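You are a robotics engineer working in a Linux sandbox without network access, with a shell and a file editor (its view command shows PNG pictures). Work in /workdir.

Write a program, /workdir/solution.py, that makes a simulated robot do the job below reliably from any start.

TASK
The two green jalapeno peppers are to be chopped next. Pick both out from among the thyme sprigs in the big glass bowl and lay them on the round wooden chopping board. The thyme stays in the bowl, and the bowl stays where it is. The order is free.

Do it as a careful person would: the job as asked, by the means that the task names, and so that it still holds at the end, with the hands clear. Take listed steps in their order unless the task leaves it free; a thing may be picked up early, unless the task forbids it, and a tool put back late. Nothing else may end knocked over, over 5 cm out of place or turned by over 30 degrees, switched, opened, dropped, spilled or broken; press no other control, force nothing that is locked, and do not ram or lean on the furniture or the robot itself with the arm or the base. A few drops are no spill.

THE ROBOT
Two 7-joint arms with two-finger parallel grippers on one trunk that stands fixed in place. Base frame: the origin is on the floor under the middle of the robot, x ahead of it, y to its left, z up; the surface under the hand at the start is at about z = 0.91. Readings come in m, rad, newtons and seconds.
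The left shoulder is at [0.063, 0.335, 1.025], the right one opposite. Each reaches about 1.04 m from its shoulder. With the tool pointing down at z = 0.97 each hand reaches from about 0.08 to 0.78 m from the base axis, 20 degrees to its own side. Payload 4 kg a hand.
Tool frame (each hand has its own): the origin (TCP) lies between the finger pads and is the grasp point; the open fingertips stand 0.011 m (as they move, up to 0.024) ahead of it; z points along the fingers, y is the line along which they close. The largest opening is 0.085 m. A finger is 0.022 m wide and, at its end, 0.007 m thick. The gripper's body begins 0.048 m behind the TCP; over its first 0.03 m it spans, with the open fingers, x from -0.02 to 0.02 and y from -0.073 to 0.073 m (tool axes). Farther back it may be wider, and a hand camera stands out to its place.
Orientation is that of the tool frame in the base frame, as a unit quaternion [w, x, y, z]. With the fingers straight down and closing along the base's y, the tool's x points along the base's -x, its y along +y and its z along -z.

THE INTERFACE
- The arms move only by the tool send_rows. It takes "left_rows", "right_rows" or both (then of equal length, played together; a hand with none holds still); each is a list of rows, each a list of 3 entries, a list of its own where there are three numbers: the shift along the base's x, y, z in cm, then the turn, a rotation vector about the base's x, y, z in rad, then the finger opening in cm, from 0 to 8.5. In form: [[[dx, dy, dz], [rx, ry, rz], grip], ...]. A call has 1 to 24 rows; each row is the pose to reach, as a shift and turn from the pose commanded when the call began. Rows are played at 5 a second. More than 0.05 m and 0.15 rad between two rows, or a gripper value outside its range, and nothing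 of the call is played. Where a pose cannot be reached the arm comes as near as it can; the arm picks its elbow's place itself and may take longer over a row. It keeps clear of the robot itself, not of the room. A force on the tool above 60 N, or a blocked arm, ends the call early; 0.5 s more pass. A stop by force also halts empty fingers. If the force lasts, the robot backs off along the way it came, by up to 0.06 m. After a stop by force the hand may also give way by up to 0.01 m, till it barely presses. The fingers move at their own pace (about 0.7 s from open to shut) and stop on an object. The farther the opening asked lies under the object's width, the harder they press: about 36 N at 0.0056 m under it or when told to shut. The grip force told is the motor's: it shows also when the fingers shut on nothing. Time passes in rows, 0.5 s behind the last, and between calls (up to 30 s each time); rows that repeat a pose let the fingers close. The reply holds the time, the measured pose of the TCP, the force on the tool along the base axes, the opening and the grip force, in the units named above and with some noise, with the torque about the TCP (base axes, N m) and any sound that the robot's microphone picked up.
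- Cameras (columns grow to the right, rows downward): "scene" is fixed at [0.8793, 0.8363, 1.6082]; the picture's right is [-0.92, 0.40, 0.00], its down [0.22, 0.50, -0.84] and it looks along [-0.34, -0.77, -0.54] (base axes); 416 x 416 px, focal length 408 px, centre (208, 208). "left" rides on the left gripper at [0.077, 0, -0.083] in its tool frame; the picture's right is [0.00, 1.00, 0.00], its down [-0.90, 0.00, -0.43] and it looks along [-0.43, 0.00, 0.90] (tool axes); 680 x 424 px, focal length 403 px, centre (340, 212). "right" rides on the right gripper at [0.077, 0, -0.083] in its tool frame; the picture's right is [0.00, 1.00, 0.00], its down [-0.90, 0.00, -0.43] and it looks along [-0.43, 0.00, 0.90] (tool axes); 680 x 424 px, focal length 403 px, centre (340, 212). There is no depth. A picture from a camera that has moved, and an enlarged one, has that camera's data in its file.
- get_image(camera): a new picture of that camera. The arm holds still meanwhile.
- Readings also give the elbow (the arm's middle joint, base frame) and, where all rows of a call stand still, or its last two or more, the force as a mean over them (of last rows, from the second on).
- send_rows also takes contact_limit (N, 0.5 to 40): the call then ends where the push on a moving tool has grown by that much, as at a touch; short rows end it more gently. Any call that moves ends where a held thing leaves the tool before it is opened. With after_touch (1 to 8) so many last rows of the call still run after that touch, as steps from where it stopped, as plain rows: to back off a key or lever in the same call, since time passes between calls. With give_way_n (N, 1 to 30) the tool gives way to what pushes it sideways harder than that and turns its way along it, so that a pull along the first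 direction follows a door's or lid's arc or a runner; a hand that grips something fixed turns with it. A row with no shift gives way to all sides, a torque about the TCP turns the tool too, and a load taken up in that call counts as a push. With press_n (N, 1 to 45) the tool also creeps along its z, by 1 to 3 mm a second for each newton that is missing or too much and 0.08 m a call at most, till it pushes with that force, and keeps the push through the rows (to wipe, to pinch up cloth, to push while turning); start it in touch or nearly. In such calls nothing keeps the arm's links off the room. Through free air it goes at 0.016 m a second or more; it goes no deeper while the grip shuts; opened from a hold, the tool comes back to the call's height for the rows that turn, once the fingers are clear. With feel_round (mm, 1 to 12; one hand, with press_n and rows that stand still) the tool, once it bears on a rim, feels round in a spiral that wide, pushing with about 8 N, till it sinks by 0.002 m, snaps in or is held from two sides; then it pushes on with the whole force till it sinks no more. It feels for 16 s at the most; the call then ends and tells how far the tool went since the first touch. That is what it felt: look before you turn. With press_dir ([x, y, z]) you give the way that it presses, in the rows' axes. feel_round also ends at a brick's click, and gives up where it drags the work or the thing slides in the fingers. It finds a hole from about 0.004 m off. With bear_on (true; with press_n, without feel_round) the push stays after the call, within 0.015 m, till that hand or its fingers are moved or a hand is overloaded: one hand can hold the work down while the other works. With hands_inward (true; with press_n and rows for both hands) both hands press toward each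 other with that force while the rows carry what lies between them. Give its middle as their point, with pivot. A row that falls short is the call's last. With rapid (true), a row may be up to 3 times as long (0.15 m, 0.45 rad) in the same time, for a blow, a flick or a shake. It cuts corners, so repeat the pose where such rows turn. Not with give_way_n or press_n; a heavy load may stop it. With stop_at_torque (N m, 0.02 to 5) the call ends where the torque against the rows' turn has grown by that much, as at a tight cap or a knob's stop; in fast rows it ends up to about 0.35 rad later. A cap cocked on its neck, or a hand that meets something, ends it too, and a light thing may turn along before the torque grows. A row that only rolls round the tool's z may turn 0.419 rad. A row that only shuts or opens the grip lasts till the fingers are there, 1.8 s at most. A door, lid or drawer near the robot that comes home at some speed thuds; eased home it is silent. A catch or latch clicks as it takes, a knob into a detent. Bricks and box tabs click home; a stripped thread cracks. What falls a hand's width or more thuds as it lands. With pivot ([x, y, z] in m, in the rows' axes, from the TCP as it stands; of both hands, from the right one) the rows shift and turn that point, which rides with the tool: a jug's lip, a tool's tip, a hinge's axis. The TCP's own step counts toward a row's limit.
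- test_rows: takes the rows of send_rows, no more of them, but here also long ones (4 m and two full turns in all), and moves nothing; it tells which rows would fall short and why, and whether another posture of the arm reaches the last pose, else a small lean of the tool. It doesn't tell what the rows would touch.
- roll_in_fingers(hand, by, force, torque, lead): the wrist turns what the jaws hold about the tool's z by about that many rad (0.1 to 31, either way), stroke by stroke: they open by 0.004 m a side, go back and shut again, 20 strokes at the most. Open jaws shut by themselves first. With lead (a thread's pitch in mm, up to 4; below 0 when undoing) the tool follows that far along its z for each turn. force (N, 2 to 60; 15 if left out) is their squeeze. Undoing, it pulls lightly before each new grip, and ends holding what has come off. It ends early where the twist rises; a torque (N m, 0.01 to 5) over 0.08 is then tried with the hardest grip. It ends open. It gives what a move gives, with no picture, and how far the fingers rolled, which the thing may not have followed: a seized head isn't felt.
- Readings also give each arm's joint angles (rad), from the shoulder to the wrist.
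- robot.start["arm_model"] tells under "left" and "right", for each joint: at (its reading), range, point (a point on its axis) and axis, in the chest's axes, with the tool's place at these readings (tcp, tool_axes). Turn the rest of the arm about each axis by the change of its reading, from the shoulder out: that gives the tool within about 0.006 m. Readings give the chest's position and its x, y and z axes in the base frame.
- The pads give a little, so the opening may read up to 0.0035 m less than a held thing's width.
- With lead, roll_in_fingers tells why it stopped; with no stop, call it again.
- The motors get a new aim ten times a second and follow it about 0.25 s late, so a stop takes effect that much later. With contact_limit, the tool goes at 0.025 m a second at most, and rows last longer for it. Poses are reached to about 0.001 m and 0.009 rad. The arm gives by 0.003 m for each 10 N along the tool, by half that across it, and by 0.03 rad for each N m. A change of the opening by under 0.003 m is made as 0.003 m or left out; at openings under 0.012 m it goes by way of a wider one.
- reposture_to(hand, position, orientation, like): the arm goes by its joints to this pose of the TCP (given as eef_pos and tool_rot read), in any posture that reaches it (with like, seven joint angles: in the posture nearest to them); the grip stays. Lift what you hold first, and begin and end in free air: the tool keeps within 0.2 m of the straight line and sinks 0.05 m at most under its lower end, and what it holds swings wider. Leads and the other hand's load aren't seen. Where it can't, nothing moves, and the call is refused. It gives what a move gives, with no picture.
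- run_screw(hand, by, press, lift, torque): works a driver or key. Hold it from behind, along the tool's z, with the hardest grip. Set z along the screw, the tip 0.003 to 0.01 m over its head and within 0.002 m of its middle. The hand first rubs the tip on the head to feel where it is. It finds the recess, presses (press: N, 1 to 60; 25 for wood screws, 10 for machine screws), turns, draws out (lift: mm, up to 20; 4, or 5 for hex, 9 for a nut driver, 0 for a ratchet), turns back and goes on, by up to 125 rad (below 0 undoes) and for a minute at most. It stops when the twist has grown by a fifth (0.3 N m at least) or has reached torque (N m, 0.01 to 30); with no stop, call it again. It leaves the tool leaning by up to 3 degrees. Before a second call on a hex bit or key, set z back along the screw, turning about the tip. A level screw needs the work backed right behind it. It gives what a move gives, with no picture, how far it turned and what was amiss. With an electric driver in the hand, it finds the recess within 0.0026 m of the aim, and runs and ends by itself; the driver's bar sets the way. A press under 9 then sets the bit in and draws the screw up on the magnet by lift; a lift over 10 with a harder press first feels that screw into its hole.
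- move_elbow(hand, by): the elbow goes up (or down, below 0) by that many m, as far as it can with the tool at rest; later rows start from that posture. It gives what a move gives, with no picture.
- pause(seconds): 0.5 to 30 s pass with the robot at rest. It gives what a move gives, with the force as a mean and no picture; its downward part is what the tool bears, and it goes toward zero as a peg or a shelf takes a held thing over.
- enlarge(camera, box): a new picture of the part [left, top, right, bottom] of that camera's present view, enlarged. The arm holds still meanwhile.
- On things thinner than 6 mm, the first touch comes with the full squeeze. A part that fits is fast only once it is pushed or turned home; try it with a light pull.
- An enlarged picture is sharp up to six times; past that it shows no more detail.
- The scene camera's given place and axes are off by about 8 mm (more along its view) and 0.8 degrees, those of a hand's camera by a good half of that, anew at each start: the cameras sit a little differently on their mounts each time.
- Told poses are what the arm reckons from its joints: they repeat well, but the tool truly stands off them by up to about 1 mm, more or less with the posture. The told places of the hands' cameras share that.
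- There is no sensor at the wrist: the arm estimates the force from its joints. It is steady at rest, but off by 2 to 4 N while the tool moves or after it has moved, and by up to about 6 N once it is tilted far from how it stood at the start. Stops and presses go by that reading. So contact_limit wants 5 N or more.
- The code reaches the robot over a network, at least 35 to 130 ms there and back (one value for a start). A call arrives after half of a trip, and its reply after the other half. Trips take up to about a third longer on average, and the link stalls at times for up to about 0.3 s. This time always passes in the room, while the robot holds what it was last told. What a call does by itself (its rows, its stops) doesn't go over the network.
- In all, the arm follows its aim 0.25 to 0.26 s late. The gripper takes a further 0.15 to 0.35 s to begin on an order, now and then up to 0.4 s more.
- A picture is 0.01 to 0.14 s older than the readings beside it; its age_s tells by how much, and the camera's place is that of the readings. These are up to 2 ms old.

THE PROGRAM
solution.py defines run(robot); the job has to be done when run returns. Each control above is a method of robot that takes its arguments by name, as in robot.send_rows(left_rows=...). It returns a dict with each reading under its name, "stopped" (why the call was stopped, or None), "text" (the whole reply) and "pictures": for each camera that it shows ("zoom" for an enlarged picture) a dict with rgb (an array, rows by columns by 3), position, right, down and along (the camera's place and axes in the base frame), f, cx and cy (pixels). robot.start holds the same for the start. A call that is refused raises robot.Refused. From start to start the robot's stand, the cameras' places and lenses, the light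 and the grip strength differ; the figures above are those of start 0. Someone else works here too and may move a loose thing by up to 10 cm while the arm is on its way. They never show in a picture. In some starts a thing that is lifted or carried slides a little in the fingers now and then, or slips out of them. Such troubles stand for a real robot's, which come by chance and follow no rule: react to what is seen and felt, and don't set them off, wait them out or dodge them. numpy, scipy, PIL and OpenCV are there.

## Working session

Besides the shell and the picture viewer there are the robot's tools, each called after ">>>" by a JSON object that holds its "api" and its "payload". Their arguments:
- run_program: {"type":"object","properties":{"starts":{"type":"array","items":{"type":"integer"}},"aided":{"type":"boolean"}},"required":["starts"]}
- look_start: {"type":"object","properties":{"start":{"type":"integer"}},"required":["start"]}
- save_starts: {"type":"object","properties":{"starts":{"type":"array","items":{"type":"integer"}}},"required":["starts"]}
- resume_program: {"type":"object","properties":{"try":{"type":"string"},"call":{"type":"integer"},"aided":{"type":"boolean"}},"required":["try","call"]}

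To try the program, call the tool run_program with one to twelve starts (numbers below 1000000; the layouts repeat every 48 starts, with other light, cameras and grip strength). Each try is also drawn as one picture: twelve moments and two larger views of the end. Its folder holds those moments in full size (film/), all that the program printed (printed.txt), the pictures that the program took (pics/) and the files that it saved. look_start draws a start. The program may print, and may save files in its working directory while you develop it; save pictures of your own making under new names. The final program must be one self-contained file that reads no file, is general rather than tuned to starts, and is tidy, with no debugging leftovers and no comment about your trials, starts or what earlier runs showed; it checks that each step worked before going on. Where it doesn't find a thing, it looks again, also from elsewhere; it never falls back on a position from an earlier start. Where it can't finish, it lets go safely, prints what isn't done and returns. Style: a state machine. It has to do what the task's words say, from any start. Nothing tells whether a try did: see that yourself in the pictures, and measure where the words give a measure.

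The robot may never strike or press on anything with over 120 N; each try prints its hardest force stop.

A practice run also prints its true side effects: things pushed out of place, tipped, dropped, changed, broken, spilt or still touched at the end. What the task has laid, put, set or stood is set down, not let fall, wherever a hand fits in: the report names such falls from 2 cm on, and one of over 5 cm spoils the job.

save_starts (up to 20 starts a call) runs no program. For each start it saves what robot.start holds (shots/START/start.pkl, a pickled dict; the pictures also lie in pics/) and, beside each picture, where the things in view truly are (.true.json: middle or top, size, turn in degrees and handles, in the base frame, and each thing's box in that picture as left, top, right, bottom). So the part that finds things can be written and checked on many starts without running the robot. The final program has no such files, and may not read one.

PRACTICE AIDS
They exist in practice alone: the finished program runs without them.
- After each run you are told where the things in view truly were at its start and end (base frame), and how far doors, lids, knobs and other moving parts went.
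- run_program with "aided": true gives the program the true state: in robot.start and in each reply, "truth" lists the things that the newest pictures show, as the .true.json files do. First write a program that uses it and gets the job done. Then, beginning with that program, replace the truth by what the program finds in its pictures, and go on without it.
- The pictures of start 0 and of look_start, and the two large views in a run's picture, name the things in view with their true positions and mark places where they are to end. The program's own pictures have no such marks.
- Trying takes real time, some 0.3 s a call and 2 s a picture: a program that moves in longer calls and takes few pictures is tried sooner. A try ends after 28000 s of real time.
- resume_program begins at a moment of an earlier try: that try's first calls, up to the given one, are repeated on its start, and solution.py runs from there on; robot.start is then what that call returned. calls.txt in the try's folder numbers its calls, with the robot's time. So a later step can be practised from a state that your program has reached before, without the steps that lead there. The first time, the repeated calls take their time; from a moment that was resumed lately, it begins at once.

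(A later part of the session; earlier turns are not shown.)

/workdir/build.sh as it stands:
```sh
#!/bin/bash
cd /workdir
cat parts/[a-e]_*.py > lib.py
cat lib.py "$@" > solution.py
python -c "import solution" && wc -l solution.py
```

>>> {"api": "run_program", "payload": {"starts": [100,101,102,103,104,105]}}

```text
start 100: the program ran to its end; ended at 104 s after 74 calls; force stops 0; side effects: none; picture: runs/012_start100/film.png
truly, at the start (base frame, m): jalapeno pepper middle [0.757, -0.18, 0.931], turned -78.0 degrees; round chopping board middle [0.636, 0.2, 0.925], turned -155.0 degrees; jalapeno pepper middle [0.701, -0.179, 0.93], turned -19.0 degrees; peeled onion middle [0.522, 0.113, 0.966], turned -89.0 degrees; green onion trimming middle [0.46, 0.006, 0.912], turned -55.0 degrees; garlic chip middle [0.606, 0.116, 0.942], turned -72.0 degrees; dishwasher program dial middle [0.383, 0.25, 0.777], turned to 0.0 degrees (shut 0.0, open 240.0); dishwasher start button middle [0.392, -0.03, 0.771], slid to -0.0 (shut 0.0, open 0.002); dishwasher power button middle [0.392, 0.31, 0.771], slid to -0.0 (shut 0.0, open 0.002)
truly, at the end (base frame, m): jalapeno pepper middle [0.658, 0.052, 0.952], turned -46.0 degrees; round chopping board middle [0.636, 0.2, 0.925], turned -155.0 degrees; jalapeno pepper middle [0.662, 0.143, 0.952], turned 60.0 degrees; peeled onion middle [0.522, 0.113, 0.966], turned -89.0 degrees; garlic chip middle [0.606, 0.116, 0.942], turned -72.0 degrees; silicone spatula middle [0.475, 0.5, 0.916], turned 70.0 degrees; green onion trimming middle [0.46, 0.006, 0.912], turned -55.0 degrees; salt shaker middle [0.6, 0.585, 0.954], turned -90.0 degrees; glass mixing bowl middle [0.739, -0.148,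 0.96], turned -90.0 degrees; thyme sprig middle [0.754, -0.1, 0.932], turned 4.0 degrees; thyme sprig middle [0.769, -0.115, 0.942], turned 1.0 degrees; dishwasher power button middle [0.392, 0.31, 0.771], slid to -0.0 (shut 0.0, open 0.002); thyme sprig middle [0.768, -0.12, 0.93], turned 1.0 degrees; thyme sprig middle [0.776, -0.131, 0.943], turned -4.0 degrees; dishwasher program dial middle [0.383, 0.25, 0.777], turned to 0.0 degrees (shut 0.0, open 240.0)
truly, parts that move: dishwasher program dial turns from 0 (shut) to 240 (open) degrees: 0 at the start, 0 to 0 on the way, 0 at the end; dishwasher start button slides from 0 (shut) to 2 (open) mm: -0 at the start, -0 to -0 on the way, -0 at the end; dishwasher power button slides from 0 (shut) to 2 (open) mm: -0 at the start, -0 to -0 on the way, -0 at the end
Both peppers lie on the chopping board.

start 101: the program ran to its end; ended at 99 s after 73 calls; force stops 0; side effects: none; picture: runs/012_start101/film.png
truly, at the start (base frame, m): jalapeno pepper middle [0.757, -0.23, 0.931], turned -78.0 degrees; round chopping board middle [0.636, 0.15, 0.925], turned -155.0 degrees; jalapeno pepper middle [0.701, -0.229, 0.93], turned -19.0 degrees; peeled onion middle [0.522, 0.063, 0.966], turned -89.0 degrees; green onion trimming middle [0.46, -0.044, 0.912], turned -55.0 degrees; garlic chip middle [0.606, 0.066, 0.942], turned -72.0 degrees; dishwasher program dial middle [0.383, 0.2, 0.777], turned to 0.0 degrees (shut 0.0, open 240.0); dishwasher power button middle [0.392, 0.26, 0.771], slid to -0.0 (shut 0.0, open 0.002); dishwasher start button middle [0.392, -0.08, 0.771], slid to -0.0 (shut 0.0, open 0.002)
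truly, at the end (base frame, m): jalapeno pepper middle [0.716, 0.031, 0.952], turned -102.0 degrees; round chopping board middle [0.636, 0.15, 0.925], turned -155.0 degrees; jalapeno pepper middle [0.666, 0.078, 0.952], turned 60.0 degrees; peeled onion middle [0.522, 0.063, 0.966], turned -89.0 degrees; garlic chip middle [0.606, 0.066, 0.942], turned -72.0 degrees; silicone spatula middle [0.475, 0.45, 0.916], turned 70.0 degrees; salt shaker middle [0.6, 0.535, 0.954], turned -90.0 degrees; green onion trimming middle [0.46, -0.044, 0.912], turned -55.0 degrees; thyme sprig middle [0.754, -0.15, 0.932], turned 4.0 degrees; glass mixing bowl middle [0.739, -0.198, 0.96], turned -90.0 degrees; thyme sprig middle [0.769, -0.165, 0.942], turned 1.0 degrees; thyme sprig middle [0.768, -0.17, 0.93], turned 1.0 degrees; thyme sprig middle [0.776, -0.181, 0.943], turned -4.0 degrees
truly, parts that move: dishwasher program dial turns from 0 (shut) to 240 (open) degrees: 0 at the start, 0 to 0 on the way, 0 at the end; dishwasher power button slides from 0 (shut) to 2 (open) mm: -0 at the start, -0 to -0 on the way, -0 at the end; dishwasher start button slides from 0 (shut) to 2 (open) mm: -0 at the start, -0 to -0 on the way, -0 at the end
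Both peppers lie on the chopping board.

start 102: the program ran to its end; ended at 98 s after 73 calls; force stops 0; side effects: none; picture: runs/012_start102/film.png
truly, at the start (base frame, m): jalapeno pepper middle [0.807, -0.18, 0.931], turned -78.0 degrees; round chopping board middle [0.686, 0.2, 0.925], turned -155.0 degrees; jalapeno pepper middle [0.751, -0.179, 0.93], turned -19.0 degrees; peeled onion middle [0.572, 0.113, 0.966], turned -89.0 degrees; green onion trimming middle [0.51, 0.006, 0.912], turned -55.0 degrees; garlic chip middle [0.656, 0.116, 0.942], turned -72.0 degrees; dishwasher program dial middle [0.433, 0.25, 0.777], turned to 0.0 degrees (shut 0.0, open 240.0); dishwasher start button middle [0.442, -0.03, 0.771], slid to -0.0 (shut 0.0, open 0.002); dishwasher power button middle [0.442, 0.31, 0.771], slid to -0.0 (shut 0.0, open 0.002)
truly, at the end (base frame, m): jalapeno pepper middle [0.762, 0.072, 0.953], turned -102.0 degrees; round chopping board middle [0.686, 0.2, 0.925], turned -155.0 degrees; jalapeno pepper middle [0.669, 0.161, 0.952], turned 38.0 degrees; peeled onion middle [0.572, 0.113, 0.966], turned -89.0 degrees; garlic chip middle [0.656, 0.116, 0.942], turned -72.0 degrees; silicone spatula middle [0.525, 0.5, 0.916], turned 70.0 degrees; green onion trimming middle [0.51, 0.006, 0.912], turned -55.0 degrees; glass mixing bowl middle [0.789, -0.148, 0.96], turned -90.0 degrees; thyme sprig middle [0.804, -0.1, 0.932], turned 4.0 degrees; salt shaker middle [0.65, 0.585, 0.954], turned -90.0 degrees; thyme sprig middle [0.819, -0.115, 0.942], turned 1.0 degrees; thyme sprig middle [0.818, -0.12, 0.93], turned 1.0 degrees; thyme sprig middle [0.826, -0.132, 0.943], turned -4.0 degrees; dishwasher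 power button middle [0.442, 0.31, 0.771], slid to -0.0 (shut 0.0, open 0.002)
truly, parts that move: dishwasher program dial turns from 0 (shut) to 240 (open) degrees: 0 at the start, 0 to 0 on the way, 0 at the end; dishwasher start button slides from 0 (shut) to 2 (open) mm: -0 at the start, -0 to -0 on the way, -0 at the end; dishwasher power button slides from 0 (shut) to 2 (open) mm: -0 at the start, -0 to -0 on the way, -0 at the end
Both peppers lie on the chopping board.

start 103: the program ran to its end; ended at 101 s after 73 calls; force stops 0; side effects: none; picture: runs/012_start103/film.png
truly, at the start (base frame, m): jalapeno pepper middle [0.757, -0.13, 0.931], turned -78.0 degrees; round chopping board middle [0.636, 0.25, 0.925], turned -155.0 degrees; jalapeno pepper middle [0.701, -0.129, 0.93], turned -19.0 degrees; peeled onion middle [0.522, 0.163, 0.966], turned -89.0 degrees; green onion trimming middle [0.46, 0.056, 0.912], turned -55.0 degrees; garlic chip middle [0.606, 0.166, 0.942], turned -72.0 degrees; onion peel middle [0.555, -0.418, 0.958], turned -18.0 degrees; onion peel middle [0.54, -0.411, 0.93], turned -90.0 degrees; scrap tub middle [0.575, -0.415, 0.952], turned -90.0 degrees; onion peel middle [0.57, -0.409, 0.934], turned -17.0 degrees; green onion trimming middle [0.563, -0.396, 0.916], turned -10.0 degrees; onion peel middle [0.572, -0.441, 0.965], turned 88.0 degrees; onion peel middle [0.562, -0.423, 0.938], turned -49.0 degrees; onion peel middle [0.593, -0.437, 0.949], turned 20.0 degrees; onion peel middle [0.604, -0.421, 0.933], turned -86.0 degrees; onion peel middle [0.569, -0.448, 0.93], turned 6.0 degrees
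truly, at the end (base frame, m): jalapeno pepper middle [0.691, 0.113, 0.953], turned -115.0 degrees; round chopping board middle [0.636, 0.25, 0.925], turned -155.0 degrees; jalapeno pepper middle [0.669, 0.178, 0.952], turned 49.0 degrees; peeled onion middle [0.522, 0.163, 0.966], turned -89.0 degrees; garlic chip middle [0.606, 0.166, 0.942], turned -72.0 degrees; silicone spatula middle [0.475, 0.55, 0.916], turned 70.0 degrees; green onion trimming middle [0.46, 0.056, 0.912], turned -55.0 degrees; glass mixing bowl middle [0.739, -0.098, 0.96], turned -90.0 degrees; thyme sprig middle [0.754, -0.05, 0.932], turned 4.0 degrees; salt shaker middle [0.6, 0.635, 0.954], turned -90.0 degrees; thyme sprig middle [0.769, -0.065, 0.942], turned 1.0 degrees; thyme sprig middle [0.768, -0.07, 0.93], turned 1.0 degrees; thyme sprig middle [0.776, -0.081, 0.943], turned -4.0 degrees; dishwasher program dial middle [0.383, 0.3, 0.777], turned to 0.0 degrees (shut 0.0, open 240.0); thyme sprig middle [0.775, -0.102, 0.943], turned -16.0 degrees; thyme sprig middle [0.777, -0.09, 0.932], turned -4.0 degrees
truly, parts that move: dishwasher program dial turns from 0 (shut) to 240 (open) degrees: 0 at the start, 0 to 0 on the way, 0 at the end
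Both peppers lie on the chopping board.

start 104: the program ran to its end; ended at 103 s after 73 calls; force stops 0; side effects: none; picture: runs/012_start104/film.png
truly, at the start (base frame, m): jalapeno pepper middle [0.707, -0.18, 0.931], turned -78.0 degrees; round chopping board middle [0.586, 0.2, 0.925], turned -155.0 degrees; jalapeno pepper middle [0.651, -0.179, 0.93], turned -19.0 degrees; peeled onion middle [0.472, 0.113, 0.966], turned -89.0 degrees; green onion trimming middle [0.41, 0.006, 0.912], turned -55.0 degrees; garlic chip middle [0.556, 0.116, 0.942], turned -72.0 degrees; onion peel middle [0.505, -0.468, 0.958], turned -18.0 degrees; glass mixing bowl middle [0.689, -0.148, 0.96], turned -90.0 degrees; onion peel middle [0.49, -0.461, 0.93], turned -90.0 degrees; scrap tub middle [0.525, -0.465, 0.952], turned -90.0 degrees; onion peel middle [0.52, -0.459, 0.934], turned -17.0 degrees; green onion trimming middle [0.513, -0.446, 0.916], turned -10.0 degrees; onion peel middle [0.512, -0.473, 0.938], turned -49.0 degrees; onion peel middle [0.522, -0.491, 0.965], turned 88.0 degrees; onion peel middle [0.543, -0.487, 0.949], turned 20.0 degrees; onion peel middle [0.554, -0.471, 0.933], turned -86.0 degrees
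truly, at the end (base frame, m): jalapeno pepper middle [0.649, 0.071, 0.952], turned -102.0 degrees; round chopping board middle [0.586, 0.2, 0.925], turned -155.0 degrees; jalapeno pepper middle [0.616, 0.134, 0.952], turned 61.0 degrees; peeled onion middle [0.472, 0.113, 0.966], turned -89.0 degrees; garlic chip middle [0.556, 0.116, 0.942], turned -72.0 degrees; silicone spatula middle [0.425, 0.5, 0.916], turned 70.0 degrees; salt shaker middle [0.55, 0.585, 0.954], turned -90.0 degrees; green onion trimming middle [0.41, 0.006, 0.912], turned -55.0 degrees; thyme sprig middle [0.704, -0.1, 0.932], turned 5.0 degrees; glass mixing bowl middle [0.689, -0.148, 0.96], turned -90.0 degrees; thyme sprig middle [0.719, -0.115, 0.942], turned 1.0 degrees; thyme sprig middle [0.718, -0.12, 0.93], turned 0.0 degrees; thyme sprig middle [0.726, -0.131, 0.943], turned -6.0 degrees; butter pat middle [0.684, 0.526, 0.923]; thyme sprig middle [0.726, -0.152, 0.943], turned -17.0 degrees; corn cob middle [0.87, 0.068, 0.934], turned -113.0 degrees
Both peppers lie on the chopping board.

start 105: the program ran to its end; ended at 101 s after 74 calls; force stops 0; side effects: none; picture: runs/012_start105/film.png
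truly, at the start (base frame, m): jalapeno pepper middle [0.757, -0.18, 0.931], turned -78.0 degrees; round chopping board middle [0.636, 0.2, 0.925], turned -155.0 degrees; jalapeno pepper middle [0.701, -0.179, 0.93], turned -19.0 degrees; peeled onion middle [0.522, 0.113, 0.966], turned -89.0 degrees; green onion trimming middle [0.46, 0.006, 0.912], turned -55.0 degrees; onion peel middle [0.555, -0.468, 0.958], turned -18.0 degrees; onion peel middle [0.541, -0.461, 0.93], turned -90.0 degrees; garlic chip middle [0.606, 0.116, 0.942], turned -72.0 degrees; scrap tub middle [0.575, -0.465, 0.952], turned -90.0 degrees; onion peel middle [0.57, -0.459, 0.934], turned -17.0 degrees; green onion trimming middle [0.563, -0.446, 0.916], turned -10.0 degrees; onion peel middle [0.562, -0.473, 0.938], turned -49.0 degrees; onion peel middle [0.572, -0.491, 0.965], turned 89.0 degrees; onion peel middle [0.593, -0.487, 0.949], turned 20.0 degrees; onion peel middle [0.604, -0.471, 0.933], turned -86.0 degrees; onion peel middle [0.569, -0.498, 0.93], turned 6.0 degrees
truly, at the end (base frame, m): jalapeno pepper middle [0.633, 0.046, 0.953], turned -173.0 degrees; round chopping board middle [0.636, 0.2, 0.925], turned -155.0 degrees; jalapeno pepper middle [0.673, 0.134, 0.952], turned 60.0 degrees; peeled onion middle [0.522, 0.113, 0.966], turned -89.0 degrees; garlic chip middle [0.606, 0.116, 0.942], turned -72.0 degrees; silicone spatula middle [0.475, 0.5, 0.916], turned 70.0 degrees; green onion trimming middle [0.46, 0.006, 0.912], turned -55.0 degrees; salt shaker middle [0.6, 0.585, 0.954], turned -90.0 degrees; glass mixing bowl middle [0.739, -0.148, 0.96], turned -90.0 degrees; thyme sprig middle [0.754, -0.1, 0.932], turned 4.0 degrees; thyme sprig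 middle [0.769, -0.115, 0.942], turned 1.0 degrees; thyme sprig middle [0.768, -0.12, 0.93], turned 1.0 degrees; dishwasher power button middle [0.392, 0.31, 0.771], slid to -0.0 (shut 0.0, open 0.002); thyme sprig middle [0.776, -0.131, 0.943], turned -5.0 degrees; thyme sprig middle [0.775, -0.152, 0.943], turned -16.0 degrees; dishwasher program dial middle [0.383, 0.25, 0.777], turned to 0.0 degrees (shut 0.0, open 240.0)
truly, parts that move: dishwasher power button slides from 0 (shut) to 2 (open) mm: -0 at the start, -0 to -0 on the way, -0 at the end; dishwasher program dial turns from 0 (shut) to 240 (open) degrees: 0 at the start, 0 to 0 on the way, 0 at the end; dishwasher start button slides from 0 (shut) to 2 (open) mm: -0 at the start, -0 to -0 on the way, -0 at the end
Both peppers lie on the chopping board.
```

View /workdir/runs/012_start105/film.png

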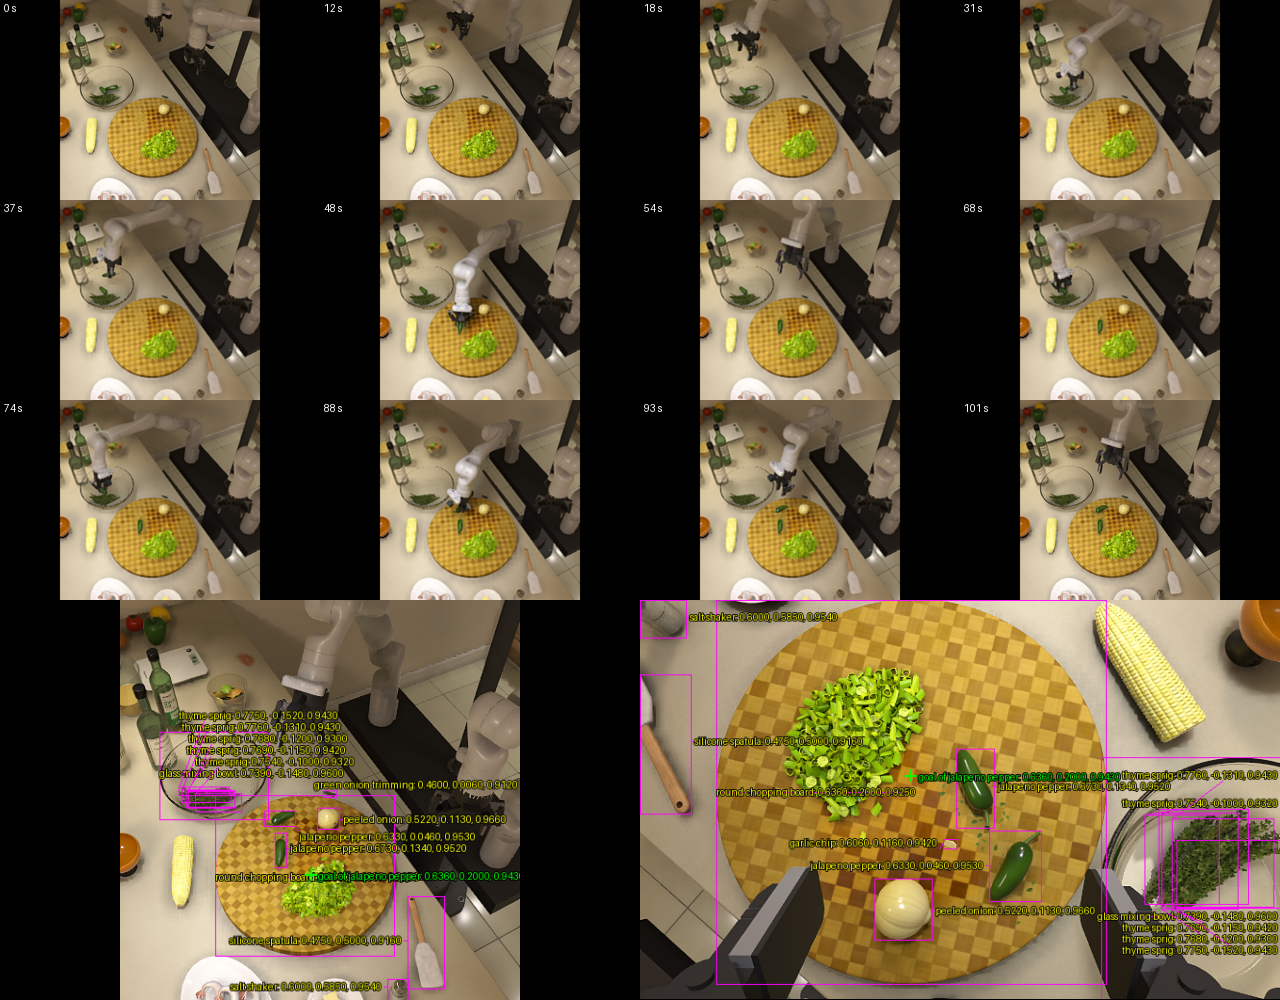

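```bash
cd /workdir && cp solution.py safe_v1.py && ls runs/012_start105 runs/012_start105/pics | head -80 && cat runs/012_start105/calls.txt | cut -c1-150 | head -80; cat mont.py hist.py
```

```text
runs/012_start105:
calls.txt
film
film.png
pics
printed.txt
solution.py

runs/012_start105/pics:
000_left.json
000_left.png
000_right.json
000_right.png
000_scene.json
000_scene.png
004_right.json
004_right.png
005_scene.json
005_scene.png
007_right.json
007_right.png
009_right.json
009_right.png
012_right.json
012_right.png
014_right.json
014_right.png
018_right.json
018_right.png
028_right.json
028_right.png
030_right.json
030_right.png
033_right.json
033_right.png
036_right.json
036_right.png
045_right.json
045_right.png
047_right.json
047_right.png
049_right.json
049_right.png
052_right.json
052_right.png
055_right.json
055_right.png
066_right.json
066_right.png
068_right.json
068_right.png
071_right.json
071_right.png
073_right.json
073_right.png
082_right.json
082_right.png
084_right.json
084_right.png
086_right.json
086_right.png
089_right.json
089_right.png
1 2.6 s reposture_to
2 11.4 s reposture_to
3 11.5 s get_image
4 11.8 s get_image
5 14.8 s send_rows
6 14.8 s get_image
7 16.6 s send_rows
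8 16.7 s get_image
9 18.1 s send_rows
10 18.1 s get_image
11 21.6 s send_rows
12 21.7 s get_image
13 22.9 s send_rows
14 25.1 s send_rows
15 25.1 s get_image
16 26.1 s send_rows
17 27.6 s send_rows
18 28.5 s send_rows
19 30.0 s send_rows
20 31.5 s send_rows
21 32.6 s send_rows
22 33.6 s send_rows
23 34.8 s send_rows
24 34.8 s get_image
25 36.4 s send_rows
26 36.5 s get_image
27 41.2 s send_rows
28 41.3 s get_image
29 43.1 s send_rows
30 43.1 s get_image
31 46.8 s send_rows
32 48.2 s send_rows
33 49.6 s send_rows
34 51.0 s send_rows
35 52.3 s send_rows
36 54.0 s send_rows
37 54.1 s get_image
38 55.8 s send_rows
39 55.9 s get_image
40 57.3 s send_rows
41 57.3 s get_image
42 62.2 s send_rows
43 62.2 s get_image
44 63.6 s send_rows
45 66.0 s send_rows
46 66.0 s get_image
47 67.0 s send_rows
48 68.5 s send_rows
49 70.0 s send_rows
50 71.0 s send_rows
51 71.8 s send_rows
52 73.0 s send_rows
53 74.0 s send_rows
54 75.1 s send_rows
55 75.2 s get_image
56 76.9 s send_rows
57 77.0 s get_image
58 82.1 s send_rows
59 82.2 s get_image
60 83.8 s send_rows
61 83.8 s get_image
62 87.7 s send_rows
63 88.7 s send_rows
64 90.0 s send_rows
65 91.4 s send_rows
66 92.8 s send_rows
67 94.3 s send_rows
68 94.4 s get_image
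69 96.2 s send_rows
70 96.3 s get_image
71 97.7 s send_rows
72 97.7 s get_image
73 101.0 s send_rows
74 101.0 s get_image
import sys,numpy as np,cv2
def mont(ims,cols,out,labels=None,scale=1):
    ims=[cv2.resize(i,None,fx=scale,fy=scale,interpolation=cv2.INTER_AREA if scale<1 else cv2.INTER_CUBIC) if scale!=1 else i.copy() for i in ims]
    h=max(i.shape[0] for i in ims);w=max(i.shape[1] for i in ims)
    rows=-(-len(ims)//cols)
    M=np.zeros((rows*h,cols*w,3),np.uint8)
    for k,i in enumerate(ims):
        i=np.ascontiguousarray(i)
        if labels: cv2.putText(i,str(labels[k]),(4,18),0,0.6,(0,255,255),2)
        M[k//cols*h:k//cols*h+i.shape[0],k%cols*w:k%cols*w+i.shape[1]]=i
    cv2.imwrite(out,M)
if __name__=='__main__':
    out,cols,scale=sys.argv[1],int(sys.argv[2]),float(sys.argv[3])
    fs=sys.argv[4:]
    mont([cv2.imread(f) for f in fs],cols,out,[f.replace('/pics/',' ').replace('.png','').split('/')[-1] for f in fs],scale)
import pickle,sys,numpy as np
for d in sys.argv[1:]:
    L=pickle.load(open(d+'/log.pkl','rb'));print(d)
    for size in (0.099,0.094):
        last=None;t=0;out=[]
        for tag,r in L:
            t=r.get('t',t)
            for u in r.get('truth',[]):
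                if 'jala' in u['name'] and u['size'][0]==size:
                    k=np.array([*np.array(u['centre'])*1000,u['yaw'],u['tilt']/2])
                    if (last is None or abs(k-last).max()>3.5) and u['centre'][2]<0.965:
                        out.append(f"{t} {tag} {k[0]:.0f},{k[1]:.0f},{k[2]:.0f} y{u['yaw']:.0f} r{u['tilt']}");last=k
        print('  ',' | '.join(out))
```

```bash
cd /workdir && ./build.sh parts/z_dev.py
```

```text
1059 solution.py
```

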